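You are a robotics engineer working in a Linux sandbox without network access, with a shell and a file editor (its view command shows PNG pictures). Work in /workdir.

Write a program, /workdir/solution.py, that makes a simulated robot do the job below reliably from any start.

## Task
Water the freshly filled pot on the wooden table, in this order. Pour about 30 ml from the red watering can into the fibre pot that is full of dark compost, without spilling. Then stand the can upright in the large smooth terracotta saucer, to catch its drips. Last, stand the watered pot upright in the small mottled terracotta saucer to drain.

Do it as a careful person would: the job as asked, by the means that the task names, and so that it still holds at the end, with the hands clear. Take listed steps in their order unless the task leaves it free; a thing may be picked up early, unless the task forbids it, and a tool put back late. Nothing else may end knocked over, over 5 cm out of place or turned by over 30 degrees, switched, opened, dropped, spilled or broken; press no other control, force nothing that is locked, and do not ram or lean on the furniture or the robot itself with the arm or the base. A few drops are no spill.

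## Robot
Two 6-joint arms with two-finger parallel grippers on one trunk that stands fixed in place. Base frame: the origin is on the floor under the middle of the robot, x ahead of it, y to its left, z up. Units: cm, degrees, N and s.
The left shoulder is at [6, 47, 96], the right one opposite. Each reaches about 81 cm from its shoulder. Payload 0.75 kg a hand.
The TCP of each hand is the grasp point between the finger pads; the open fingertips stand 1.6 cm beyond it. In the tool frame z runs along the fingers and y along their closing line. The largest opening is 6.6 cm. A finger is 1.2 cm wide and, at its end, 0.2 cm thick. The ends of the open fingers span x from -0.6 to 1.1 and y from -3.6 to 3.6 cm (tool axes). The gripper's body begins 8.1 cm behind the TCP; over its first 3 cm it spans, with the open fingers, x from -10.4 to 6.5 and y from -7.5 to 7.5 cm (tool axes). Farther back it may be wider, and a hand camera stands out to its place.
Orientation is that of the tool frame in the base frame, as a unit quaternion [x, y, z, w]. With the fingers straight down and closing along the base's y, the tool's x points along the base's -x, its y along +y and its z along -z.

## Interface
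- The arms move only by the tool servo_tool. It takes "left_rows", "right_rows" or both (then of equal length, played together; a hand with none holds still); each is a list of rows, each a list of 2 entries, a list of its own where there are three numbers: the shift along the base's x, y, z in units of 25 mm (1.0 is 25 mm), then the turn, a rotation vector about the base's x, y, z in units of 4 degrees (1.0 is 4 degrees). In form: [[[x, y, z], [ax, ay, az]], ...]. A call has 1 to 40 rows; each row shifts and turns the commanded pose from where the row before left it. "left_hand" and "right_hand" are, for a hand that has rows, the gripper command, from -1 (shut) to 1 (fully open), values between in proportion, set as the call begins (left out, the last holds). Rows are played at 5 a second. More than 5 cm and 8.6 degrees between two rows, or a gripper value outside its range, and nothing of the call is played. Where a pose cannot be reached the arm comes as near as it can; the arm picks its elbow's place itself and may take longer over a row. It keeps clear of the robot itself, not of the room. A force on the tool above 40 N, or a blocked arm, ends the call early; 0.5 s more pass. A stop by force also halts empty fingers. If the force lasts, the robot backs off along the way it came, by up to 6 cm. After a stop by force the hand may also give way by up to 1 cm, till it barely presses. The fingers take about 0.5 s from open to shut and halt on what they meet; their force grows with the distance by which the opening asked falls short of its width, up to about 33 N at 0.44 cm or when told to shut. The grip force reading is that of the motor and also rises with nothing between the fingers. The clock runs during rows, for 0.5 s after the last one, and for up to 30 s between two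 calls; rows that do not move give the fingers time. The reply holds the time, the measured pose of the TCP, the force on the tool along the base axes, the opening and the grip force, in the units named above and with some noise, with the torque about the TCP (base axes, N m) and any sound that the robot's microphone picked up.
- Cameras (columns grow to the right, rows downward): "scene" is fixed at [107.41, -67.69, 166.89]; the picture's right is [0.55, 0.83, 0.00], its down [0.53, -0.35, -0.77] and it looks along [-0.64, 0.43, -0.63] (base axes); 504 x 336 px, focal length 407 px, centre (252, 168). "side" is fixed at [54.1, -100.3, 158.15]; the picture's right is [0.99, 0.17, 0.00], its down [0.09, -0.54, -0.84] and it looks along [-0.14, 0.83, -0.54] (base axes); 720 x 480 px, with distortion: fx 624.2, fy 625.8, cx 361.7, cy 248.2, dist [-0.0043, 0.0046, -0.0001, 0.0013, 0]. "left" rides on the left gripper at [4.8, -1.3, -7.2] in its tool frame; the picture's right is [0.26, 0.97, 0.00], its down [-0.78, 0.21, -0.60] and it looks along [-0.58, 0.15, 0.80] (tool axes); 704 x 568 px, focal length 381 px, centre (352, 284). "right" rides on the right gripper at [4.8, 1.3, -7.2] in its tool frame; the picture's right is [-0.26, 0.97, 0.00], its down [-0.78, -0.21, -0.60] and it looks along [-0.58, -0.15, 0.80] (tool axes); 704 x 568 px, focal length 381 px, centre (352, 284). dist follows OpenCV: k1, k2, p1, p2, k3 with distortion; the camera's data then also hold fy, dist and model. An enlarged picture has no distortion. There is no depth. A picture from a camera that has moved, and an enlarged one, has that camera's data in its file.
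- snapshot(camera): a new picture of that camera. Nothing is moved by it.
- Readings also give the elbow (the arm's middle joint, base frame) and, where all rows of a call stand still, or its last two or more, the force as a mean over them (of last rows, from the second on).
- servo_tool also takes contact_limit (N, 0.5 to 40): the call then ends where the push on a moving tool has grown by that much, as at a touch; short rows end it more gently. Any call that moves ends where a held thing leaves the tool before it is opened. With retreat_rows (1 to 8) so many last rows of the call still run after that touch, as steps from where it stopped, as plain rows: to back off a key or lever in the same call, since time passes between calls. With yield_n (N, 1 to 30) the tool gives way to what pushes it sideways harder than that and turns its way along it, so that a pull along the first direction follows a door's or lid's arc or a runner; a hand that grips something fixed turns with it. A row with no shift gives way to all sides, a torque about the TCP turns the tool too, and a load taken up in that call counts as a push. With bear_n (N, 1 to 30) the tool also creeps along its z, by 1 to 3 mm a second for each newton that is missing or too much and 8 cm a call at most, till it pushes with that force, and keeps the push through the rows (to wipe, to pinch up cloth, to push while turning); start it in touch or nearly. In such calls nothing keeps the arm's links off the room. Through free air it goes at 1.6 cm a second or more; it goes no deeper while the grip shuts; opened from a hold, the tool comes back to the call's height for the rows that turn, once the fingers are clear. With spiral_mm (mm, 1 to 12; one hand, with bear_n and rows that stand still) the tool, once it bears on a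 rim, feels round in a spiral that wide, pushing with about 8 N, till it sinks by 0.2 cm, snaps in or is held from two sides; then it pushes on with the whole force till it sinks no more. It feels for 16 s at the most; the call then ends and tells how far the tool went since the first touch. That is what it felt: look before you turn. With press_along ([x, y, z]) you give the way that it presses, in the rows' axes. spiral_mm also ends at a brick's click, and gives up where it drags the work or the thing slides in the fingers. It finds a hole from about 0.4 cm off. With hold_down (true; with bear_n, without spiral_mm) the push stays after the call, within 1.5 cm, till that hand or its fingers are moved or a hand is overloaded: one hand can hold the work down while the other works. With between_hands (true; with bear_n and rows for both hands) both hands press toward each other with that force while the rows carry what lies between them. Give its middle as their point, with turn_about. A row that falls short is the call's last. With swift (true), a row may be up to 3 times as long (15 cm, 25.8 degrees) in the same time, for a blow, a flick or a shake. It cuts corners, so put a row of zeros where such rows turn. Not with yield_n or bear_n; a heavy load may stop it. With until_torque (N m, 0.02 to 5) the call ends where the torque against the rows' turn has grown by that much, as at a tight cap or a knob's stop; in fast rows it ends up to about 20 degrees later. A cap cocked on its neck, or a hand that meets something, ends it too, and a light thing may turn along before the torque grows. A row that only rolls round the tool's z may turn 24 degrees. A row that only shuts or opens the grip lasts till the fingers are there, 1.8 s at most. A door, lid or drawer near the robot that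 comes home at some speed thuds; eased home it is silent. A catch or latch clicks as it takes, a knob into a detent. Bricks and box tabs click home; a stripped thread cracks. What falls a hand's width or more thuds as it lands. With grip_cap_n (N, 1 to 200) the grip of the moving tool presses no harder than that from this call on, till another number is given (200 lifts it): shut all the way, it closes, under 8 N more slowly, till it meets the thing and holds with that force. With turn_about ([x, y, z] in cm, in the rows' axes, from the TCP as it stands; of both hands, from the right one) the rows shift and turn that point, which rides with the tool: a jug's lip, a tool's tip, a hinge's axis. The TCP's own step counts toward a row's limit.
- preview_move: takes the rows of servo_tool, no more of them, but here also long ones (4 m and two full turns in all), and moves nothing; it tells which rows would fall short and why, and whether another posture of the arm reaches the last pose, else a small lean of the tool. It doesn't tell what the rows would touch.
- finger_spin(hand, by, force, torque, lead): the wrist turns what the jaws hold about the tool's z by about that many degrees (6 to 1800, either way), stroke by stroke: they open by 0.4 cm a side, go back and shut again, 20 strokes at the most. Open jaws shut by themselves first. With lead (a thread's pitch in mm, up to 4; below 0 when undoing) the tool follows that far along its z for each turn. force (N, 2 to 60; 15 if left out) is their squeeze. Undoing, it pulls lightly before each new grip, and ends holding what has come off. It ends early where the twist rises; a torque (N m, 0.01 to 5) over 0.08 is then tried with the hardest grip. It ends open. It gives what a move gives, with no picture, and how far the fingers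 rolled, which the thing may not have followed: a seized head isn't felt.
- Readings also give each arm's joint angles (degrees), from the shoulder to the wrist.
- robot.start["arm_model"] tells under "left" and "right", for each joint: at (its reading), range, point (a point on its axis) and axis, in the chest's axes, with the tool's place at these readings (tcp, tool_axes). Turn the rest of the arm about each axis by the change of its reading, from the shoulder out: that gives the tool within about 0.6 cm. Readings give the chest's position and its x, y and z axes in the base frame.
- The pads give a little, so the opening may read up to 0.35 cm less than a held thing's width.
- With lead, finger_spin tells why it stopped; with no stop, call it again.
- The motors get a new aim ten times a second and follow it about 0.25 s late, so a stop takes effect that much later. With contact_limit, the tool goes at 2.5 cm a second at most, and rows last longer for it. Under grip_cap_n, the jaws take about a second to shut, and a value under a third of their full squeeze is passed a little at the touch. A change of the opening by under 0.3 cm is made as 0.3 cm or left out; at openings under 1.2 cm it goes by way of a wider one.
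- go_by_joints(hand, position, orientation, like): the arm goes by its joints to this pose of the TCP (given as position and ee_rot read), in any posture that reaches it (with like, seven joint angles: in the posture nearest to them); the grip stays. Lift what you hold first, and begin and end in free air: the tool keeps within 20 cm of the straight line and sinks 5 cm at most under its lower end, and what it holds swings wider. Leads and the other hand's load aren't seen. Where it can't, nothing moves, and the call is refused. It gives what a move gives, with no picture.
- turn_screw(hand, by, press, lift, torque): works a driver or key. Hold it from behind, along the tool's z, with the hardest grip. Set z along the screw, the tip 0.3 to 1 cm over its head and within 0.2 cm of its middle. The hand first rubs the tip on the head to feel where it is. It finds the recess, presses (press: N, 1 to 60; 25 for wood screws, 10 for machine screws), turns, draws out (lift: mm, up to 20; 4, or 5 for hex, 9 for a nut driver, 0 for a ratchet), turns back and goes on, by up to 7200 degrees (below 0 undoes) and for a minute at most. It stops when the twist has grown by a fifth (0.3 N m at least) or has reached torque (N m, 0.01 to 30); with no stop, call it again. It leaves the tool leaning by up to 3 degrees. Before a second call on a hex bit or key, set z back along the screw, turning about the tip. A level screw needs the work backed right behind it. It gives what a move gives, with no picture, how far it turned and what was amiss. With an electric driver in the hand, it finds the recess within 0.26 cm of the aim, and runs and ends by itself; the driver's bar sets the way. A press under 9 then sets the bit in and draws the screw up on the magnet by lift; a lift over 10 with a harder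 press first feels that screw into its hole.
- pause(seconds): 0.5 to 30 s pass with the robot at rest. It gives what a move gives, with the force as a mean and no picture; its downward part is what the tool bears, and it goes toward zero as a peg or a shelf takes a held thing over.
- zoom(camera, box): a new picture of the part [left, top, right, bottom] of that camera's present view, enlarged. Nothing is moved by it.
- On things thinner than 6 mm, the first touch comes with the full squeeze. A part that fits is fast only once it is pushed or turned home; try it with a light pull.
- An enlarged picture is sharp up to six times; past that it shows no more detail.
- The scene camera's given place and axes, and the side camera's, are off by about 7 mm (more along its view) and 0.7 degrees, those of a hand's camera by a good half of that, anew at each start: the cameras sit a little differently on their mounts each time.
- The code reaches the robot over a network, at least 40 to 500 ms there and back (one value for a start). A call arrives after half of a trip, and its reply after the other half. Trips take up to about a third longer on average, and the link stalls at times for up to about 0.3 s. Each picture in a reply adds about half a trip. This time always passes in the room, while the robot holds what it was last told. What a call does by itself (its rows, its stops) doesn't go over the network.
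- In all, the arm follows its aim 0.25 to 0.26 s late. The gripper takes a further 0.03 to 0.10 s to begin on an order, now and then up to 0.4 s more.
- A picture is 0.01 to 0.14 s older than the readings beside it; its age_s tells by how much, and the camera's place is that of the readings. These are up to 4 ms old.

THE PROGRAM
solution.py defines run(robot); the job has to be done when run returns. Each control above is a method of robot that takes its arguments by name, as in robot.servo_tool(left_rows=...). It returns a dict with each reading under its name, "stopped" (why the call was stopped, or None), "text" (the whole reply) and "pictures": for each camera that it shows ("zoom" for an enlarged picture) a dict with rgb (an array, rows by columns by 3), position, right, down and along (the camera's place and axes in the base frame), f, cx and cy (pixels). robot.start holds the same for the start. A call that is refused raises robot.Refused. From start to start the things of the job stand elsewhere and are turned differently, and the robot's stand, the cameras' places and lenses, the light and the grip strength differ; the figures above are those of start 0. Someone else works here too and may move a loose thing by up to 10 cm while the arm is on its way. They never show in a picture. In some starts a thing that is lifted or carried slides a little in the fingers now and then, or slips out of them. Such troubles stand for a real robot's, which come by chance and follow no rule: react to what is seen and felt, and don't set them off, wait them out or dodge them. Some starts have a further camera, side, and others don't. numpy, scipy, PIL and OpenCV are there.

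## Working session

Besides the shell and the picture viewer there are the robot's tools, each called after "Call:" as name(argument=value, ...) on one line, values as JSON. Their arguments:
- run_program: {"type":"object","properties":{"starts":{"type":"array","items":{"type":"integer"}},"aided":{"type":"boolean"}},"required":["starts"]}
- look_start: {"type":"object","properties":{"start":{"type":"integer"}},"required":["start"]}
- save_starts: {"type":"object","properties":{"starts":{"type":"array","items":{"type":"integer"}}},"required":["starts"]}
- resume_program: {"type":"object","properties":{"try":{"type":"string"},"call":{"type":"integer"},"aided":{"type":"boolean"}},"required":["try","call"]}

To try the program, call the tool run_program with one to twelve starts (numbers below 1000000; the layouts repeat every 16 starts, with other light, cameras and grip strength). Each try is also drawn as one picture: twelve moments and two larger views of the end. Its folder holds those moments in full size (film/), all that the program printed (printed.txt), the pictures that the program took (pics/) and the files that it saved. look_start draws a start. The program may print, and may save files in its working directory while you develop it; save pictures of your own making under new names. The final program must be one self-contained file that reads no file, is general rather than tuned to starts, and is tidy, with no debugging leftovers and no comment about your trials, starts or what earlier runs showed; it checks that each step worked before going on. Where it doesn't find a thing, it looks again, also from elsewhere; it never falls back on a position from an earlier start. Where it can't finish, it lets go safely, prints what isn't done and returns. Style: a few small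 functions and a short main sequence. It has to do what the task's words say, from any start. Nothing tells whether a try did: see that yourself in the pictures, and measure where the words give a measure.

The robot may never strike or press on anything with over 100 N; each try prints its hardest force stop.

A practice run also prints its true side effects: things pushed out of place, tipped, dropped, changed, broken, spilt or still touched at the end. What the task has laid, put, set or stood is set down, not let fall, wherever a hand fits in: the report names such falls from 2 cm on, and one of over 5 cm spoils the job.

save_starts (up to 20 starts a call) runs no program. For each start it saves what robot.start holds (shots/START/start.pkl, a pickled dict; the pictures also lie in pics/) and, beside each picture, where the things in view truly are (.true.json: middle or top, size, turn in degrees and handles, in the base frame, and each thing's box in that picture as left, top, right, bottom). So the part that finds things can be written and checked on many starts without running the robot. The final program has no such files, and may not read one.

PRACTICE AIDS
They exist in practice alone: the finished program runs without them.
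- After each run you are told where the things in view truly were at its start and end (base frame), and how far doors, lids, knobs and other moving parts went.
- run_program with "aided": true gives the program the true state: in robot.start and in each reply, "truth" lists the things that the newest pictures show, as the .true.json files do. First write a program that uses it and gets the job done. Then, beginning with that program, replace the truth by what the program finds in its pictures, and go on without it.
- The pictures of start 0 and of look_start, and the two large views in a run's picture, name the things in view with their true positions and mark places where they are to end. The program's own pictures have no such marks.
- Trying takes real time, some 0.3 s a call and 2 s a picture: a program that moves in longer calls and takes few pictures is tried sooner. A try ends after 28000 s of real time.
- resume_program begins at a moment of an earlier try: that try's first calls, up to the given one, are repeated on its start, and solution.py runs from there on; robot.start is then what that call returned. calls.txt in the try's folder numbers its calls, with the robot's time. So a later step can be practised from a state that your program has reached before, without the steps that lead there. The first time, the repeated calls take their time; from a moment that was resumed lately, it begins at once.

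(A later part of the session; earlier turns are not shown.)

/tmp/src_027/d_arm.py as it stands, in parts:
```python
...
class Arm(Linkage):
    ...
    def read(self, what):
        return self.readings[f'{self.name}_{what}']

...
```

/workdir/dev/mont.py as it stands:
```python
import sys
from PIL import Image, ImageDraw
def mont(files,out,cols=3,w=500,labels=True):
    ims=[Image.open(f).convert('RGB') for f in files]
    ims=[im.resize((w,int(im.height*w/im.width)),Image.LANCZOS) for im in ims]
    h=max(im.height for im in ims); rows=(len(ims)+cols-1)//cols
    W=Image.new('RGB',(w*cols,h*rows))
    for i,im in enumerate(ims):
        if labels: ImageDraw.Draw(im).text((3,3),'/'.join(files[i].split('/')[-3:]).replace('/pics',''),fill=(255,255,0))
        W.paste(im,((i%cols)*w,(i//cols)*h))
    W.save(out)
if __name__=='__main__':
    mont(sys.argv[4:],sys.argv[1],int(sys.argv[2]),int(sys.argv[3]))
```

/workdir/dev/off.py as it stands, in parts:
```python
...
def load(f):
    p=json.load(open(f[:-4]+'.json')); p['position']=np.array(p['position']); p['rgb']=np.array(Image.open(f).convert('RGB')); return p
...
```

Call:
run_program(starts=[160,161,162,163,164,165,166,167,168,169,170,171])

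```text
start 160: the program ran to its end; ended at 241 s after 161 calls; force stops 0; side effects: none; picture: runs/033_start160/film.png
truly, at the start (base frame, cm): small watering can middle [66.8, -15.3, 93.3], turned -114.0 degrees; filled fibre pot middle [58.7, 10.4, 89.5], turned 136.0 degrees; plant saucer middle [46.1, -28.2, 86.4], turned -178.0 degrees; plant saucer middle [58.6, 27.7, 86.0], turned -180.0 degrees; plant mister middle [50.0, -83.0, 96.2], turned 30.0 degrees; wooden plant label middle [47.9, 24.6, 85.7], turned 165.0 degrees; wooden plant label middle [48.0, 24.6, 85.5], turned 165.0 degrees; wooden plant label middle [47.9, 24.6, 85.3], turned 165.0 degrees; wooden plant label middle [47.9, 24.6, 85.1], turned 166.0 degrees; wooden pot tamper middle [47.0, 40.0, 88.3], turned 90.0 degrees; bamboo tray middle [61.6, 10.4, 86.1], turned 92.0 degrees
truly, at the end (base frame, cm): small watering can middle [46.0, -24.1, 94.1], turned -85.0 degrees; filled fibre pot middle [58.5, 27.8, 88.5], turned 151.0 degrees; plant saucer middle [46.1, -28.2, 86.4], turned -178.0 degrees; plant saucer middle [58.6, 27.7, 86.0], turned -180.0 degrees; wooden pot tamper middle [47.0, 40.0, 88.3], turned 90.0 degrees; empty fibre pot middle [47.5, 50.0, 87.9], turned 150.0 degrees; wooden plant label middle [47.9, 24.6, 85.7], turned 165.0 degrees; wooden plant label middle [48.0, 24.6, 85.5], turned 165.0 degrees; wooden plant label middle [47.9, 24.6, 85.3], turned 165.0 degrees; wooden plant label middle [47.9, 24.6, 85.1], turned 166.0 degrees; kitchen roll middle [51.0, 66.0, 96.5], turned 90.0 degrees; lid middle [61.5, 57.5, 90.6], turned 90.0 degrees; steel seed scoop middle [65.5, 38.5, 85.4], turned -5.0 degrees
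 240.9 Done: 29 ml poured, and the can and the pot stand in their saucers.

start 161: the program ran to its end; ended at 276 s after 155 calls; force stops 0; side effects: none; picture: runs/033_start161/film.png
truly, at the start (base frame, cm): small watering can middle [56.5, -13.9, 93.3], turned 107.0 degrees; filled fibre pot middle [48.7, 10.4, 89.5], turned 136.0 degrees; plant saucer middle [38.4, -19.8, 86.4], turned 90.0 degrees; plant saucer middle [51.5, 29.1, 86.0], turned -3.0 degrees; plant mister trigger middle [37.3, -84.5, 103.0], turned to -0.0 degrees (shut 0.0, open 20.0); plant mister middle [40.0, -83.0, 96.2], turned 30.0 degrees; wooden plant label middle [37.9, 24.6, 85.7], turned 165.0 degrees; wooden plant label middle [38.0, 24.6, 85.5], turned 165.0 degrees; wooden plant label middle [37.9, 24.6, 85.3], turned 165.0 degrees; wooden plant label middle [37.9, 24.6, 85.1], turned 166.0 degrees; bamboo tray middle [51.6, 10.4, 86.1], turned 92.0 degrees; wooden pot tamper middle [37.0, 40.0, 88.3], turned 90.0 degrees; bowl of vermiculite middle [57.0, -80.0, 87.5], turned 90.0 degrees
truly, at the end (base frame, cm): small watering can middle [42.4, -20.7, 94.1], turned 164.0 degrees; filled fibre pot middle [51.1, 28.8, 88.5], turned 149.0 degrees; plant saucer middle [38.4, -19.8, 86.4], turned 90.0 degrees; plant saucer middle [51.5, 29.1, 86.0], turned -3.0 degrees; wooden pot tamper middle [37.0, 40.0, 88.3], turned 90.0 degrees; empty fibre pot middle [37.5, 50.0, 87.9], turned 150.0 degrees; wooden plant label middle [37.9, 24.6, 85.7], turned 165.0 degrees; wooden plant label middle [38.0, 24.6, 85.5], turned 165.0 degrees; wooden plant label middle [37.9, 24.6, 85.3], turned 165.0 degrees; wooden plant label middle [37.9, 24.6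, 85.1], turned 166.0 degrees; kitchen roll middle [41.0, 66.0, 96.5], turned 90.0 degrees; lid middle [51.5, 57.5, 90.6], turned 90.0 degrees; steel seed scoop middle [55.5, 38.5, 85.4], turned -5.0 degrees; empty fibre pot middle [61.5, -35.0, 87.9], turned 130.0 degrees; jar of coriander seed middle [51.5, 57.5, 87.9], turned 90.0 degrees; plant label marked coriander middle [61.0, 50.0, 85.1], turned 102.0 degrees
truly, parts that move: plant mister trigger turns from 0 (shut) to 20 (open) degrees: -0 at the start, -0 to -0 on the way, -0 at the end
 275.4 Done: 32 ml poured, and the can and the pot stand in their saucers.

start 162: the program ran to its end; ended at 264 s after 179 calls; force stops 0; side effects: none; picture: runs/033_start162/film.png
truly, at the start (base frame, cm): small watering can middle [66.9, -24.9, 93.3], turned -85.0 degrees; filled fibre pot middle [53.7, 0.4, 89.5], turned 136.0 degrees; plant saucer middle [42.4, -20.1, 86.4], turned 164.0 degrees; plant saucer middle [57.3, 19.3, 86.0], turned -164.0 degrees; wooden plant label middle [42.9, 14.6, 85.7], turned 165.0 degrees; wooden plant label middle [43.0, 14.6, 85.5], turned 165.0 degrees; wooden plant label middle [42.9, 14.6, 85.3], turned 165.0 degrees; wooden plant label middle [42.9, 14.6, 85.1], turned 166.0 degrees; plant mister trigger middle [42.3, -94.5, 103.0], turned to -0.0 degrees (shut 0.0, open 20.0); wooden pot tamper middle [42.0, 30.0, 88.3], turned 90.0 degrees; plant mister middle [45.0, -93.0, 96.2], turned 30.0 degrees; bamboo tray middle [56.6, 0.4, 86.1], turned 92.0 degrees; empty fibre pot middle [42.5, 40.0, 87.9], turned 150.0 degrees
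truly, at the end (base frame, cm): small watering can middle [38.6, -18.5, 94.1], turned -23.0 degrees; filled fibre pot middle [57.4, 19.5, 88.5], turned 152.0 degrees; plant saucer middle [42.4, -20.1, 86.4], turned 164.0 degrees; plant saucer middle [57.3, 19.3, 86.0], turned -164.0 degrees; kitchen roll middle [46.0, 56.0, 96.5], turned 90.0 degrees; empty fibre pot middle [42.5, 40.0, 87.9], turned 150.0 degrees; wooden pot tamper middle [42.0, 30.0, 88.3], turned 90.0 degrees; lid middle [56.5, 47.5, 90.6], turned 90.0 degrees; jar of coriander seed middle [56.5, 47.5, 87.9], turned 90.0 degrees; wooden plant label middle [42.9, 14.6, 85.7], turned 165.0 degrees; wooden plant label middle [43.0, 14.6, 85.5], turned 165.0 degrees; wooden plant label middle [42.9, 14.6, 85.3], turned 165.0 degrees; wooden plant label middle [42.9, 14.6, 85.1], turned 166.0 degrees; steel seed scoop middle [60.5, 28.5, 85.4], turned -5.0 degrees
truly, parts that move: plant mister trigger turns from 0 (shut) to 20 (open) degrees: -0 at the start, -0 to -0 on the way, -0 at the end
 264.4 Done: 30 ml poured, and the can and the pot stand in their saucers.

start 163: the program ran to its end; ended at 278 s after 167 calls; force stops 0; side effects: none; picture: runs/033_start163/film.png
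truly, at the start (base frame, cm): small watering can middle [62.0, -25.3, 93.3], turned 90.0 degrees; filled fibre pot middle [58.7, 5.4, 89.5], turned 136.0 degrees; plant saucer middle [46.9, -25.2, 86.4], turned 77.0 degrees; plant saucer middle [61.5, 24.6, 86.0], turned 8.0 degrees; wooden plant label middle [47.9, 19.6, 85.7], turned 165.0 degrees; wooden plant label middle [48.0, 19.6, 85.5], turned 165.0 degrees; wooden plant label middle [47.9, 19.6, 85.3], turned 165.0 degrees; wooden plant label middle [47.9, 19.6, 85.1], turned 166.0 degrees; plant mister middle [50.0, -88.0, 96.2], turned 30.0 degrees; wooden pot tamper middle [47.0, 35.0, 88.3], turned 90.0 degrees; bamboo tray middle [61.6, 5.4, 86.1], turned 92.0 degrees
truly, at the end (base frame, cm): small watering can middle [51.0, -26.7, 94.1], turned 156.0 degrees; filled fibre pot middle [61.3, 24.7, 88.5], turned 152.0 degrees; plant saucer middle [46.9, -25.2, 86.4], turned 77.0 degrees; plant saucer middle [61.5, 24.6, 86.0], turned 8.0 degrees; wooden pot tamper middle [47.0, 35.0, 88.3], turned 90.0 degrees; empty fibre pot middle [47.5, 45.0, 87.9], turned 150.0 degrees; kitchen roll middle [51.0, 61.0, 96.5], turned 90.0 degrees; wooden plant label middle [47.9, 19.6, 85.7], turned 165.0 degrees; wooden plant label middle [48.0, 19.6, 85.5], turned 165.0 degrees; lid middle [61.5, 52.5, 90.6], turned 90.0 degrees; jar of coriander seed middle [61.5, 52.5, 87.9], turned 90.0 degrees; steel seed scoop middle [65.5, 33.5, 85.4], turned -5.0 degrees
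 278.0 Done: 29 ml poured, and the can and the pot stand in their saucers.

start 164: the program ran to its end; ended at 257 s after 158 calls; force stops 0; side effects: none; picture: runs/033_start164/film.png
truly, at the start (base frame, cm): small watering can middle [57.0, -25.3, 93.3], turned 90.0 degrees; filled fibre pot middle [53.7, 5.5, 89.5], turned 136.0 degrees; plant saucer middle [42.4, -19.8, 86.4], turned 99.0 degrees; plant saucer middle [60.2, 25.3, 86.0], turned 92.0 degrees; plant mister trigger middle [42.4, -89.5, 103.0], turned to -0.0 degrees (shut 0.0, open 20.0); wooden plant label middle [42.9, 19.6, 85.7], turned 165.0 degrees; wooden plant label middle [43.0, 19.6, 85.5], turned 165.0 degrees; wooden plant label middle [42.9, 19.6, 85.3], turned 165.0 degrees; wooden plant label middle [42.9, 19.6, 85.1], turned 166.0 degrees; plant mister middle [45.0, -88.0, 96.2], turned 30.0 degrees; wooden pot tamper middle [42.0, 35.0, 88.3], turned 90.0 degrees; bamboo tray middle [56.6, 5.5, 86.1], turned 92.0 degrees; empty fibre pot middle [42.5, 45.0, 87.9], turned 150.0 degrees
truly, at the end (base frame, cm): small watering can middle [46.8, -20.8, 94.1], turned 166.0 degrees; filled fibre pot middle [60.2, 25.5, 88.5], turned 165.0 degrees; plant saucer middle [42.4, -19.8, 86.4], turned 99.0 degrees; plant saucer middle [60.2, 25.3, 86.0], turned 92.0 degrees; wooden pot tamper middle [42.0, 35.0, 88.3], turned 90.0 degrees; empty fibre pot middle [42.5, 45.0, 87.9], turned 150.0 degrees; kitchen roll middle [46.0, 61.0, 96.5], turned 90.0 degrees; wooden plant label middle [42.9, 19.6, 85.7], turned 165.0 degrees; lid middle [56.5, 52.5, 90.6], turned 90.0 degrees; jar of coriander seed middle [56.5, 52.5, 87.9], turned 90.0 degrees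; steel seed scoop middle [60.5, 33.5, 85.4], turned -5.0 degrees; empty fibre pot middle [66.5, -40.0, 87.9], turned 130.0 degrees
truly, parts that move: plant mister trigger turns from 0 (shut) to 20 (open) degrees: -0 at the start, -0 to -0 on the way, -0 at the end
 256.8 Done: 29 ml poured, and the can and the pot stand in their saucers.

start 165: the program ran to its end; ended at 280 s after 187 calls; force stops 0; side effects: none; picture: runs/033_start165/film.png
truly, at the start (base frame, cm): small watering can middle [60.1, -20.5, 93.3], turned 103.0 degrees; filled fibre pot middle [53.7, 5.5, 89.5], turned 136.0 degrees; plant saucer middle [42.6, -13.9, 86.4], turned 176.0 degrees; plant saucer middle [55.0, 23.0, 86.0], turned 90.0 degrees; plant mister trigger middle [42.4, -89.5, 103.0], turned to -0.0 degrees (shut 0.0, open 20.0); wooden plant label middle [42.9, 19.6, 85.7], turned 165.0 degrees; wooden plant label middle [43.0, 19.6, 85.5], turned 165.0 degrees; wooden plant label middle [42.9, 19.6, 85.3], turned 165.0 degrees; wooden plant label middle [42.9, 19.6, 85.1], turned 166.0 degrees; plant mister middle [45.0, -88.0, 96.2], turned 30.0 degrees; wooden pot tamper middle [42.0, 35.0, 88.3], turned 90.0 degrees; bamboo tray middle [56.6, 5.5, 86.1], turned 92.0 degrees
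truly, at the end (base frame, cm): small watering can middle [47.0, -15.1, 94.1], turned 164.0 degrees; filled fibre pot middle [54.7, 23.5, 88.5], turned 135.0 degrees; plant saucer middle [42.6, -13.9, 86.4], turned 176.0 degrees; plant saucer middle [55.0, 23.0, 86.0], turned 90.0 degrees; wooden pot tamper middle [42.0, 35.0, 88.3], turned 90.0 degrees; empty fibre pot middle [42.5, 45.0, 87.9], turned 150.0 degrees; kitchen roll middle [46.0, 61.0, 96.5], turned 90.0 degrees; wooden plant label middle [42.9, 19.6, 85.7], turned 165.0 degrees; wooden plant label middle [43.0, 19.6, 85.5], turned 165.0 degrees; wooden plant label middle [42.9, 19.6, 85.3], turned 165.0 degrees; wooden plant label middle [42.9, 19.6, 85.1], turned 166.0 degrees; lid middle [56.5, 52.5, 90.6], turned 90.0 degrees; jar of coriander seed middle [56.5, 52.5, 87.9], turned 90.0 degrees; steel seed scoop middle [60.5, 33.5, 85.4], turned -5.0 degrees; empty fibre pot middle [66.5, -40.0, 87.9], turned 130.0 degrees
truly, parts that move: plant mister trigger turns from 0 (shut) to 20 (open) degrees: -0 at the start, -0 to -0 on the way, -0 at the end
 160.0 Setback: the large saucer does not show where it should.
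 280.2 Done: 31 ml poured, and the can and the pot stand in their saucers.

start 166: the program ran to its end; ended at 263 s after 159 calls; force stops 0; side effects: none; picture: runs/033_start166/film.png
truly, at the start (base frame, cm): small watering can middle [62.0, -30.3, 93.3], turned 90.0 degrees; filled fibre pot middle [58.7, 0.4, 89.5], turned 136.0 degrees; plant saucer middle [46.5, -32.6, 86.4], turned 176.0 degrees; plant saucer middle [64.1, 18.8, 86.0], turned -156.0 degrees; wooden plant label middle [47.9, 14.6, 85.7], turned 165.0 degrees; wooden plant label middle [48.0, 14.6, 85.5], turned 165.0 degrees; wooden plant label middle [47.9, 14.6, 85.3], turned 165.0 degrees; wooden plant label middle [47.9, 14.6, 85.1], turned 166.0 degrees; plant mister trigger middle [47.3, -94.5, 103.0], turned to -0.0 degrees (shut 0.0, open 20.0); wooden pot tamper middle [47.0, 30.0, 88.3], turned 90.0 degrees; plant mister middle [50.0, -93.0, 96.2], turned 30.0 degrees; bamboo tray middle [61.6, 0.4, 86.1], turned 92.0 degrees; empty fibre pot middle [47.5, 40.0, 87.9], turned 150.0 degrees
truly, at the end (base frame, cm): small watering can middle [50.2, -35.2, 94.1], turned 145.0 degrees; filled fibre pot middle [63.8, 18.4, 88.5], turned 122.0 degrees; plant saucer middle [46.5, -32.6, 86.4], turned 176.0 degrees; plant saucer middle [64.1, 18.8, 86.0], turned -156.0 degrees; kitchen roll middle [51.0, 56.0, 96.5], turned 90.0 degrees; empty fibre pot middle [47.5, 40.0, 87.9], turned 150.0 degrees; wooden pot tamper middle [47.0, 30.0, 88.3], turned 90.0 degrees; lid middle [61.5, 47.5, 90.6], turned 90.0 degrees; wooden plant label middle [47.9, 14.6, 85.7], turned 165.0 degrees; wooden plant label middle [48.0, 14.6, 85.5], turned 165.0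 degrees; wooden plant label middle [47.9, 14.6, 85.3], turned 165.0 degrees; wooden plant label middle [47.9, 14.6, 85.1], turned 166.0 degrees; jar of coriander seed middle [61.5, 47.5, 87.9], turned 90.0 degrees
truly, parts that move: plant mister trigger turns from 0 (shut) to 20 (open) degrees: -0 at the start, -0 to -0 on the way, -0 at the end
 263.2 Done: 29 ml poured, and the can and the pot stand in their saucers.

start 167: the program ran to its end; ended at 247 s after 148 calls; force stops 0; side effects: none; picture: runs/033_start167/film.png
truly, at the start (base frame, cm): small watering can middle [57.0, -20.3, 93.3], turned 90.0 degrees; filled fibre pot middle [53.7, 10.4, 89.5], turned 136.0 degrees; plant saucer middle [41.8, -17.6, 86.4], turned -83.0 degrees; plant saucer middle [61.6, 30.6, 86.0], turned -95.0 degrees; plant mister trigger middle [42.3, -84.5, 103.0], turned to -0.0 degrees (shut 0.0, open 20.0); plant mister middle [45.0, -83.0, 96.2], turned 30.0 degrees; wooden plant label middle [42.9, 24.6, 85.7], turned 165.0 degrees; wooden plant label middle [43.0, 24.6, 85.5], turned 165.0 degrees; wooden plant label middle [42.9, 24.6, 85.3], turned 165.0 degrees; wooden plant label middle [42.9, 24.6, 85.1], turned 166.0 degrees; bamboo tray middle [56.6, 10.4, 86.1], turned 92.0 degrees; wooden pot tamper middle [42.0, 40.0, 88.3], turned 90.0 degrees
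truly, at the end (base frame, cm): small watering can middle [46.0, -18.1, 94.1], turned 170.0 degrees; filled fibre pot middle [61.4, 30.6, 88.5], turned 150.0 degrees; plant saucer middle [41.8, -17.6, 86.4], turned -83.0 degrees; plant saucer middle [61.6, 30.6, 86.0], turned -95.0 degrees; wooden pot tamper middle [42.0, 40.0, 88.3], turned 90.0 degrees; empty fibre pot middle [42.5, 50.0, 87.9], turned 150.0 degrees; wooden plant label middle [42.9, 24.6, 85.7], turned 165.0 degrees; kitchen roll middle [46.0, 66.0, 96.5], turned 90.0 degrees; lid middle [56.5, 57.5, 90.6], turned 90.0 degrees; steel seed scoop middle [60.5, 38.5, 85.4], turned -5.0 degrees; jar of coriander seed middle [56.5, 57.5, 87.9], turned 90.0 degrees; empty fibre pot middle [66.5, -35.0, 87.9], turned 130.0 degrees
truly, parts that move: plant mister trigger turns from 0 (shut) to 20 (open) degrees: -0 at the start, -0 to -0 on the way, -0 at the end
 246.7 Done: 31 ml poured, and the can and the pot stand in their saucers.

start 168: the program ran to its end; ended at 297 s after 177 calls; force stops 0; side effects: none; picture: runs/033_start168/film.png
truly, at the start (base frame, cm): small watering can middle [52.0, -20.3, 93.3], turned 90.0 degrees; filled fibre pot middle [48.7, 10.5, 89.5], turned 136.0 degrees; plant saucer middle [38.8, -8.9, 86.4], turned 0.0 degrees; plant saucer middle [53.7, 28.2, 86.0], turned -6.0 degrees; wooden plant label middle [37.9, 24.6, 85.7], turned 165.0 degrees; wooden plant label middle [38.0, 24.6, 85.5], turned 165.0 degrees; wooden plant label middle [37.9, 24.6, 85.3], turned 165.0 degrees; wooden plant label middle [37.9, 24.6, 85.1], turned 166.0 degrees; bamboo tray middle [51.6, 10.5, 86.1], turned 92.0 degrees; wooden pot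 tamper middle [37.0, 40.0, 88.3], turned 90.0 degrees
truly, at the end (base frame, cm): small watering can middle [43.4, -8.5, 94.1], turned -162.0 degrees; filled fibre pot middle [53.8, 27.9, 88.5], turned 150.0 degrees; plant saucer middle [38.8, -8.9, 86.4], turned 0.0 degrees; plant saucer middle [53.7, 28.2, 86.0], turned -6.0 degrees; wooden pot tamper middle [37.0, 40.0, 88.3], turned 90.0 degrees; empty fibre pot middle [37.5, 50.0, 87.9], turned 150.0 degrees; wooden plant label middle [37.9, 24.6, 85.7], turned 165.0 degrees; wooden plant label middle [38.0, 24.6, 85.5], turned 165.0 degrees; wooden plant label middle [37.9, 24.6, 85.3], turned 165.0 degrees; wooden plant label middle [37.9, 24.6, 85.1], turned 166.0 degrees; kitchen roll middle [41.0, 66.0, 96.5], turned 90.0 degrees; lid middle [51.5, 57.5, 90.6], turned 90.0 degrees; steel seed scoop middle [55.5, 38.5, 85.4], turned -5.0 degrees; empty fibre pot middle [61.5, -35.0, 87.9], turned 130.0 degrees; jar of coriander seed middle [51.5, 57.5, 87.9], turned 90.0 degrees; plant label marked coriander middle [61.0, 50.0, 85.1], turned 102.0 degrees
 296.7 Done: 31 ml poured, and the can and the pot stand in their saucers.

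start 169: the program ran to its end; ended at 280 s after 158 calls; force stops 0; side effects: none; picture: runs/033_start169/film.png
truly, at the start (base frame, cm): small watering can middle [55.8, -18.8, 93.3], turned -13.0 degrees; filled fibre pot middle [53.7, 0.5, 89.5], turned 136.0 degrees; plant saucer middle [42.4, -35.7, 86.4], turned -100.0 degrees; plant saucer middle [55.0, 18.0, 86.0], turned 90.0 degrees; wooden plant label middle [42.9, 14.6, 85.7], turned 165.0 degrees; wooden plant label middle [43.0, 14.6, 85.5], turned 165.0 degrees; wooden plant label middle [42.9, 14.6, 85.3], turned 165.0 degrees; wooden plant label middle [42.9, 14.6, 85.1], turned 166.0 degrees; wooden pot tamper middle [42.0, 30.0, 88.3], turned 90.0 degrees; bamboo tray middle [56.6, 0.5, 86.1], turned 92.0 degrees; empty fibre pot middle [42.5, 40.0, 87.9], turned 150.0 degrees
truly, at the end (base frame, cm): small watering can middle [39.3, -32.3, 94.1], turned -45.0 degrees; filled fibre pot middle [55.0, 18.1, 88.5], turned 151.0 degrees; plant saucer middle [42.4, -35.7, 86.4], turned -100.0 degrees; plant saucer middle [55.0, 18.0, 86.0], turned 90.0 degrees; kitchen roll middle [46.0, 56.0, 96.5], turned 90.0 degrees; empty fibre pot middle [42.5, 40.0, 87.9], turned 150.0 degrees; wooden pot tamper middle [42.0, 30.0, 88.3], turned 90.0 degrees; lid middle [56.5, 47.5, 90.6], turned 90.0 degrees; jar of coriander seed middle [56.5, 47.5, 87.9], turned 90.0 degrees; wooden plant label middle [42.9, 14.6, 85.7], turned 165.0 degrees; wooden plant label middle [43.0, 14.6, 85.5], turned 165.0 degrees; wooden plant label middle [42.9, 14.6, 85.3], turned 165.0 degrees; wooden plant label middle [42.9, 14.6, 85.1], turned 166.0 degrees; steel seed scoop middle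 [60.5, 28.5, 85.4], turned -5.0 degrees
truly, parts that move: plant mister trigger turns from 0 (shut) to 20 (open) degrees: -0 at the start, -0 to -0 on the way, -0 at the end
 279.8 Done: 29 ml poured, and the can and the pot stand in their saucers.

start 170: the program ran to its end; ended at 269 s after 179 calls; force stops 0; side effects: none; picture: runs/033_start170/film.png
truly, at the start (base frame, cm): small watering can middle [62.0, -25.3, 93.3], turned 90.0 degrees; filled fibre pot middle [58.7, 5.4, 89.5], turned 136.0 degrees; plant saucer middle [46.8, -20.6, 86.4], turned 161.0 degrees; plant saucer middle [59.7, 24.0, 86.0], turned -83.0 degrees; wooden plant label middle [47.9, 19.6, 85.7], turned 165.0 degrees; wooden plant label middle [48.0, 19.6, 85.5], turned 165.0 degrees; wooden plant label middle [47.9, 19.6, 85.3], turned 165.0 degrees; wooden plant label middle [47.9, 19.6, 85.1], turned 166.0 degrees; plant mister middle [50.0, -88.0, 96.2], turned 30.0 degrees; wooden pot tamper middle [47.0, 35.0, 88.3], turned 90.0 degrees; bamboo tray middle [61.6, 5.4, 86.1], turned 92.0 degrees
truly, at the end (base frame, cm): small watering can middle [50.8, -21.7, 94.1], turned 166.0 degrees; filled fibre pot middle [59.5, 24.3, 88.5], turned 164.0 degrees; plant saucer middle [46.8, -20.6, 86.4], turned 161.0 degrees; plant saucer middle [59.7, 24.0, 86.0], turned -83.0 degrees; wooden pot tamper middle [47.0, 35.0, 88.3], turned 90.0 degrees; empty fibre pot middle [47.5, 45.0, 87.9], turned 150.0 degrees; kitchen roll middle [51.0, 61.0, 96.5], turned 90.0 degrees; wooden plant label middle [47.9, 19.6, 85.7], turned 165.0 degrees; wooden plant label middle [48.0, 19.6, 85.5], turned 165.0 degrees; wooden plant label middle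 [47.9, 19.6, 85.3], turned 165.0 degrees; wooden plant label middle [47.9, 19.6, 85.1], turned 166.0 degrees; lid middle [61.5, 52.5, 90.6], turned 90.0 degrees; jar of coriander seed middle [61.5, 52.5, 87.9], turned 90.0 degrees
 268.6 Done: 28 ml poured, and the can and the pot stand in their saucers.

start 171: the program ran to its end; ended at 273 s after 166 calls; force stops 0; side effects: none; picture: runs/033_start171/film.png
truly, at the start (base frame, cm): small watering can middle [54.3, -14.9, 93.3], turned -103.0 degrees; filled fibre pot middle [48.7, 10.4, 89.5], turned 136.0 degrees; plant saucer middle [37.2, -19.2, 86.4], turned -85.0 degrees; plant saucer middle [52.5, 28.2, 86.0], turned -101.0 degrees; plant mister trigger middle [37.3, -84.5, 103.0], turned to -0.0 degrees (shut 0.0, open 20.0); wooden plant label middle [37.9, 24.6, 85.7], turned 165.0 degrees; wooden plant label middle [38.0, 24.6, 85.5], turned 165.0 degrees; wooden plant label middle [37.9, 24.6, 85.3], turned 165.0 degrees; wooden plant label middle [37.9, 24.6, 85.1], turned 166.0 degrees; plant mister middle [40.0, -83.0, 96.2], turned 30.0 degrees; wooden pot tamper middle [37.0, 40.0, 88.3], turned 90.0 degrees; bamboo tray middle [51.6, 10.4, 86.1], turned 92.0 degrees; empty fibre pot middle [37.5, 50.0, 87.9], turned 150.0 degrees; steel seed scoop middle [55.5, 38.5, 85.4], turned -5.0 degrees; bowl of vermiculite middle [57.0, -80.0, 87.5], turned 90.0 degrees
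truly, at the end (base frame, cm): small watering can middle [35.0, -15.2, 94.1], turned -58.0 degrees; filled fibre pot middle [52.2, 28.2, 88.5], turned 144.0 degrees; plant saucer middle [37.2, -19.2, 86.4], turned -85.0 degrees; plant saucer middle [52.5, 28.2, 86.0], turned -101.0 degrees; wooden pot tamper middle [37.0, 40.0, 88.3], turned 90.0 degrees; empty fibre pot middle [37.5, 50.0, 87.9], turned 150.0 degrees; wooden plant label middle [37.9, 24.6, 85.7], turned 165.0 degrees; wooden plant label middle [38.0, 24.6, 85.5], turned 165.0 degrees; wooden plant label middle [37.9, 24.6, 85.3], turned 165.0 degrees; wooden plant label middle [37.9, 24.6, 85.1], turned 166.0 degrees; kitchen roll middle [41.0, 66.0, 96.5], turned 90.0 degrees; lid middle [51.5, 57.5, 90.6], turned 90.0 degrees; steel seed scoop middle [55.5, 38.5, 85.4], turned -5.0 degrees; empty fibre pot middle [61.5, -35.0, 87.9], turned 130.0 degrees; jar of coriander seed middle [51.5, 57.5, 87.9], turned 90.0 degrees; plant label marked coriander middle [61.0, 50.0, 85.1], turned 102.0 degrees
truly, parts that move: plant mister trigger turns from 0 (shut) to 20 (open) degrees: -0 at the start, -0 to -0 on the way, -0 at the end
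 273.4 Done: 32 ml poured, and the can and the pot stand in their saucers.
```

```bash
cd /workdir; cat > dev/after.py <<'E'
"""Crop around the pot in the last picture of the pour."""
import sys, glob, re, pickle, cv2, numpy as np
ims=[]
for d in sorted(glob.glob('runs/'+sys.argv[1])):
    try: L=open(d+'/log.txt').read().split('\n')
    except Exception: continue
    idx=[i for i,l in enumerate(L) if ' water_volume V' in l]
    if not idx: continue
    m=re.search(r'see#(\d+) filled\s+\[(.*?)\]',L[idx[-1]-1]); n=int(m[1]); p=np.array(m[2].split(),float)+[0,0,2]
    im=cv2.imread(f'{d}/v{n:03d}_raw.png'); c=pickle.load(open(f'{d}/v{n:03d}.pkl','rb'))
    A=np.array([c['right'],c['down'],c['along']]); q=A@(p-np.array(c['position'])); u=q[:2]/q[2]*c['f']+[c['cx'],c['cy']]
    r=int(c['f']*11/q[2]); cr=cv2.getRectSubPix(im,(2*r,2*r),tuple(map(float,u))); cr=cv2.resize(cr,(380,380),interpolation=cv2.INTER_CUBIC)
    cv2.putText(cr,d[5:],(3,14),0,.5,(0,255,255)); ims.append(cr)
while len(ims)%4: ims.append(np.zeros_like(ims[0]))
cv2.imwrite('my/a.png',np.vstack([np.hstack(ims[i:i+4]) for i in range(0,len(ims),4)]))
E
python3 dev/after.py '033*'; cat dev/pours.py; python3 dev/pours.py '033*'; grep -n -B12 -A12 "Setback" runs/033_start165/log.txt | cut -c1-200
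```

```text
import re,sys,glob,numpy as np
for r in sorted(sum((glob.glob('runs/'+p) for p in sys.argv[1:]),[]),key=lambda r:(int(r.split('start')[1])%16,r)):
    try: L=open(r+'/log.txt').read().split('\n')
    except OSError: continue
    g=next((l for l in L if 'plan_grasp' in l),''); w=next((l for l in L if ' watch ' in l),'')
    V=[(float(m[1]),float(m[2]),float(m[3])) for l in L for m in [re.search(r'V (\S+) tilt (\S+).*slope (\S+)',l)] if m]
    S=[float(m[1]) for l in L for m in [re.search(r'steady_volume (\S+) lip',l)] if m]
    B=[m[1] for l in L for m in [re.search(r'burst rest \S+ tilt (\S+)',l)] if m]
    i=[k for k,l in enumerate(L) if 'steady_volume' in l and 'lip' in l]
    if not i: continue
    c=[(float(m[1]),int(m[2])) for l in L[i[0]:i[-1]] for m in [re.search(r'waterin.*\] (\S+)/\d+ off \S+ d (\d+)',l)] if m]
    print('%2d'%(int(r.split('start')[1])%16),r[5:].replace('_start',' ').ljust(8),re.search(r'ypr \[(.*?)\]',g)[1].ljust(18),re.search(r'watch (\[.*?\])',w)[1].ljust(38),re.search(r'eye (.*)',w)[1].ljust(17),'sc %.2f d %d'%tuple(np.mean(c,0)),'V0 %.0f'%V[0][0],'S',np.round(S[:6]).astype(int),'sl %.1f'%np.median([v[2] for v in V]),B[:3])
 0 033 160  -180.   16.  -90.  [ -39.   15.   66.  -23.   44. -112.]  [ 8. 15. 30.]     sc 0.87 d 42 V0 261 S [261 260 259 253 243 234] sl -0.7 ['33.4', '34.3', '35.2']
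 1 033 161    0. -16. -90.     [-42.   8.  62.   9.  92. 115.]        [ 3. 15. 27.]     sc 0.95 d 40 V0 264 S [267 262 254 247 241 234] sl 0.6 ['33.2', '33.4', '33.7']
 2 033 162    0. -16.  90.     [ -53.   24.   53.   -4.   45. -134.]  [ 8. 15. 29.]     sc 0.82 d 41 V0 262 S [262 261 262 254 246 235] sl -0.6 ['33.4', '34.3', '35.1']
 3 033 163    0. -16. -90.     [-34.  16.  60.  -4.  63. 156.]        [ 2. 15. 25.]     sc 0.95 d 37 V0 266 S [266 268 264 261 257 252] sl 0.0 ['33.2', '34.0', '34.2']
 4 033 164    0. -16. -90.     [-34.  15.  59. -12.  69. 156.]        [ 3. 14. 27.]     sc 0.95 d 39 V0 260 S [262 259 250 238 233] sl 1.1 ['33.4', '34.4', '34.7']
 5 033 165    0. -16. -90.     [-48.  18.  54.  10.  86. 115.]        [ 3. 12. 24.]     sc 0.97 d 36 V0 258 S [260 261 256 248 241 234] sl 0.3 ['33.5', '34.3', '34.5']
 6 033 166    0. -16. -90.     [-43.  17.  54.   2.  64. 136.]        [-0. 15. 27.]     sc 0.97 d 38 V0 264 S [264 262 256 246 236 235] sl 0.3 ['33.3', '34.3', '34.5']
 7 033 167    0. -16. -90.     [-38.  15.  59.   6.  83. 124.]        [ 3. 12. 24.]     sc 0.96 d 37 V0 260 S [263 262 255 244 232] sl 1.0 ['33.4', '34.2', '34.5']
 8 033 168  180.  16.  90.     [-28.   4.  70.  -9.  81. 158.]        [ 3. 15. 27.]     sc 0.95 d 39 V0 267 S [269 270 264 257 250 244] sl -0.1 ['33.1', '34.0', '34.2']
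 9 033 169  -180.   16.  -90.  [ -66.   24.   52. -131.  -48.  -31.]  [ 8. 17. 34.]     sc 0.86 d 49 V0 260 S [259 257 249 236 230] sl 0.1 ['33.5', '34.4', '34.7']
10 033 170    0. -16. -90.     [-33.  19.  54.  -9.  68. 163.]        [ 1. 14. 26.]     sc 0.97 d 38 V0 263 S [265 264 256 249 241 237] sl 0.2 ['33.3', '34.2', '34.5']
11 033 171  -180.   16.  -90.  [ -47.   -2.   76.  -17.   57. -110.]  [ 5. 18. 34.]     sc 0.85 d 47 V0 258 S [260 260 255 246 236 228] sl 0.2 ['33.4', '34.3', '34.5']
88- 136.2   see#55 waterin [30.69  5.34 90.95] ypr [ 8.4 24.2  4.7] 0.97/15 off 0.0 d 36 T
89- 136.2   see#55 filled  [54.08  8.34 86.28] ypr [-0.3  0.3  3.8] 0.83/15 off 0.0 d 35 T
90- 136.2 water_volume V 229.3 tilt 24.5 lat 28 fwd 9 n 87/87 x -4.0..1.6 slope 0.3
91- 136.2 steady_volume 229.3 lip [-2.43 -0.03 10.38]
92- 150.3 find large saucer [ 40.65 -15.26] 0 [0.89, 0.32, 0.57, 0.83, 0.63]
93- 150.3 plan_seat [ 40.65 -15.26  85.8 ] ypr [-7.2  0.   0. ] q [ 25.   4. 127. -66. -66. -66.]
94- 160.0 watch [-58.  18.  66.   2.  70.  65.] eye [-9. 24. 24.]
95- 160.0   see#60 waterin [ 38.57 -17.45  91.97] ypr [-9.1  2.1  4.2] 0.92/18 off 3.5 d 142 L
96- 160.0   see#61 waterin [ 40.18 -16.39  91.86] ypr [-10.2   2.2   4.1] 0.98/18 off 1.9 d 105 L
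97- 160.0 misreading [-1.04 -2.06  1.32] ypr [-2.5  5.5  5.4] bias [-0.03  0.01 -0.5 ] ypr [0.1 3.5 1.5]
98- 160.0   see#62 waterin [ 41.11 -13.44  89.4 ] ypr [-10.5   2.3   9.2] 0.95/18 off 4.6 d 33 L
99- 160.0   see#62 large s [ 43.58 -11.2   83.02] ypr [-1.6 -1.1  5. ] 0.48/28 off 1.1 d 35 L
100:Setback: the large saucer does not show where it should.
101- 174.4 find large saucer [ 40.59 -15.2 ] 0 [0.76, 0.32, 0.32, 0.79, 0.12]
102- 174.4 plan_seat [ 40.59 -15.2   85.8 ] ypr [-12.5   0.    0. ] q [ 28.   3. 129. -59. -61. -70.]
103- 183.7 watch [-69.  10.  76.  19.  61.  56.] eye [-17.  20.  26.]
104- 183.7   see#67 waterin [ 38.61 -17.86  91.79] ypr [-14.8   2.5   3.8] 0.97/18 off 3.5 d 141 L
105- 183.7   see#68 waterin [ 39.9  -16.77  91.58] ypr [-15.9   2.3   3.6] 0.93/18 off 2.0 d 105 L
106- 183.7 misreading [-0.74 -2.2   1.43] ypr [-2.5  5.8  5.6] bias [-0.03  0.01 -0.5 ] ypr [0.1 3.5 1.5]
107- 183.7   see#69 waterin [ 41.78 -13.49  89.49] ypr [-15.1   2.1   8.7] 0.95/18 off 5.1 d 34 L
108- 183.7   see#69 large s [ 44.71 -11.09  83.39] ypr [-1.1 -2.   3.7] 0.71/18 off 1.5 d 35 L
109- 183.7 aim load in target [-2.15 -2.54  6.36] ypr [0.2 2.4 3.7]
110- 192.4 bring err [ 0.06  0.02  0.15 -0.14 -0.15  0.17] width 0.55
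111- 192.4   see#70 waterin [ 44.63 -11.57  87.64] ypr [-15.4  -0.4   4.7] 0.95/15 off 0.2 d 33 T
112- 192.4   see#70 large s [ 44.64 -11.01  83.47] ypr [-1.1 -1.6  4.8] 0.67/15 off 0.1 d 35 T
```

View /workdir/my/a.png

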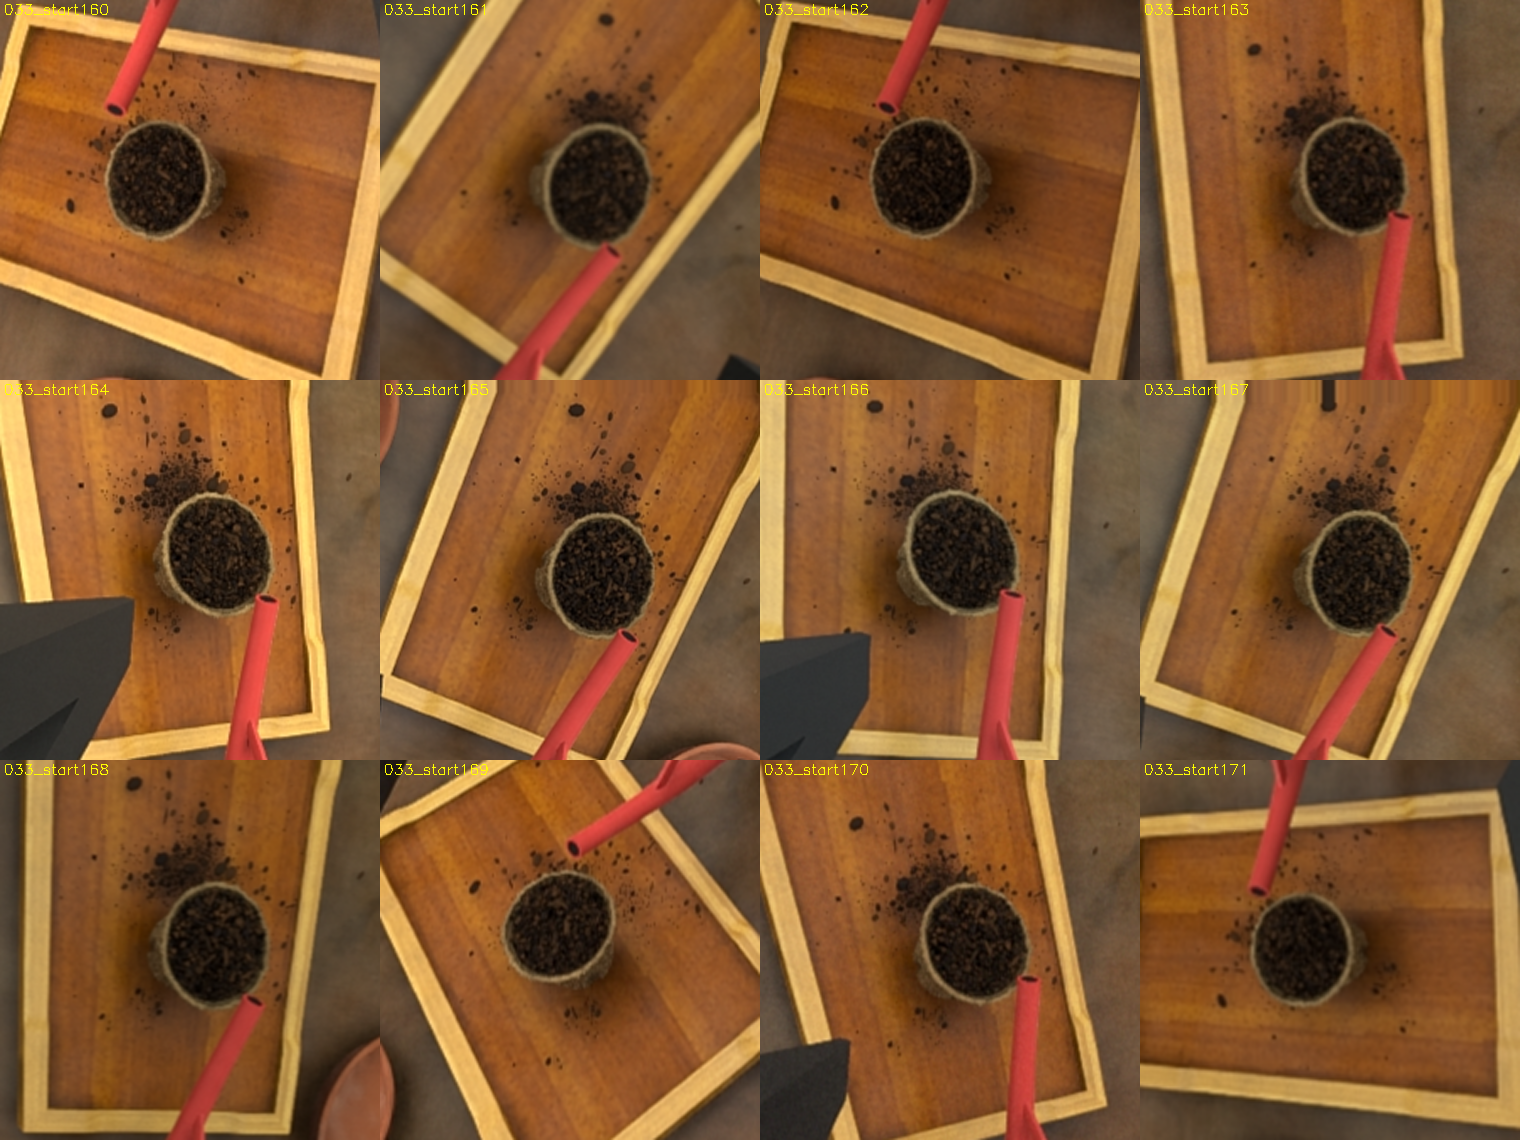

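```bash
cd /workdir; python3 dev/mont.py my/a.png 2 900 runs/033_start165/v062.jpg runs/033_start165/v069.jpg runs/033_start165/v062_raw.png runs/033_start165/v069_raw.png; grep -h "large s" runs/033*/log.txt | grep " L$" | cut -c1-140; grep -h "small s" runs/033*/log.txt | grep -E " (L|T)$" | awk '{print $(NF-5)}' | tr '\n' ' '; grep "find" runs/033_start165/log.txt
```

```text
 155.6   see#64 large s [ 46.54 -29.52  86.87] ypr [-2.1 -3.9 -0.2] 0.98/18 off 0.9 d 42 L
 170.6   see#60 large s [ 38.79 -20.37  85.99] ypr [ 4.2  2.3 -3.2] 0.67/18 off 0.4 d 39 L
 172.5   see#67 large s [ 42.84 -19.84  83.46] ypr [-3.3 -3.4  1.5] 0.71/18 off 0.6 d 36 L
 186.2   see#68 large s [ 46.52 -24.4   85.27] ypr [-1.6 -0.4  0.8] 0.82/18 off 0.8 d 42 L
 164.2   see#61 large s [ 42.7  -19.34  84.1 ] ypr [-3.1 -1.9  0.6] 0.76/18 off 0.8 d 36 L
 160.0   see#62 large s [ 43.58 -11.2   83.02] ypr [-1.6 -1.1  5. ] 0.48/28 off 1.1 d 35 L
 183.7   see#69 large s [ 44.71 -11.09  83.39] ypr [-1.1 -2.   3.7] 0.71/18 off 1.5 d 35 L
 164.6   see#59 large s [ 46.94 -31.    83.12] ypr [ 4.1  3.3 -0.2] 0.87/18 off 0.5 d 42 L
 150.5   see#57 large s [ 41.7  -17.53  85.19] ypr [ 1.8  2.2 -0.9] 0.55/42 off 0.7 d 37 L
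 195.7   see#66 large s [40.16 -9.12 84.58] ypr [-4.  -5.9  1.3] 0.71/18 off 1.1 d 38 L
 167.4   see#60 large s [ 42.8  -35.45  83.02] ypr [ 0.8 -0.9  1.1] 0.87/18 off 0.8 d 48 L
 172.6   see#63 large s [ 46.97 -20.27  84.08] ypr [-0.2 -0.2 -0.9] 0.84/18 off 0.6 d 42 L
 170.5   see#63 large s [ 38.7  -19.59  87.24] ypr [ 5.6  7.5 -2.9] 0.71/42 off 4.2 d 33 L
0.92/18 1.00/15 0.70/15 0.84/18 0.85/15 0.66/15 0.96/18 0.96/15 0.78/15 0.94/18 1.00/15 0.69/15 0.81/18 0.86/15 0.74/15 0.81/18 0.87/15 0.75/15 0.79/18 0.76/15 0.65/15 0.76/18 0.81/15 0.74/15 0.81/18 0.87/15 0.73/15 0.75/18 0.87/15 0.73/15 0.78/18 0.85/15 0.71/15 0.76/18 0.84/15 0.64/15    0.0 find watering can [ 59.02 -17.12] -77 [0.89, 0.68, 0.46, 0.94, 0.86, 0.24, 0.97, 0.96]
   0.0 find filled pot [54.35  5.36] 0 [0.84, 0.48, 0.73, 0.21, 0.0, 0.7, 0.74]
   0.0 find large saucer [ 40.56 -15.17] 0 [0.85, 0.34, 0.68, 0.27, 0.89, 0.6]
   0.0 find small saucer [55.39 22.56] 0 [1.0, 0.35, 0.89, 0.33, 0.92, 0.98]
   0.0 find watering can [ 59.02 -17.11] -77 [0.89, 0.66, 0.43, 0.93, 0.85, 0.3, 0.97, 0.96]
  36.9 find filled pot [51.56  4.28] 0 [0.87, 0.0, 0.45, 0.78, 0.09, 0.0, 0.72, 0.68]
 150.3 find large saucer [ 40.65 -15.26] 0 [0.89, 0.32, 0.57, 0.83, 0.63]
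 174.4 find large saucer [ 40.59 -15.2 ] 0 [0.76, 0.32, 0.32, 0.79, 0.12]
 222.6 find filled pot [51.53  4.31] 0 [0.93, 0.51, 0.0, 0.63, 0.33, 0.3, 0.78, 0.64]
 250.4 find small saucer [52.7  21.66] 0 [1.0, 0.86]
```

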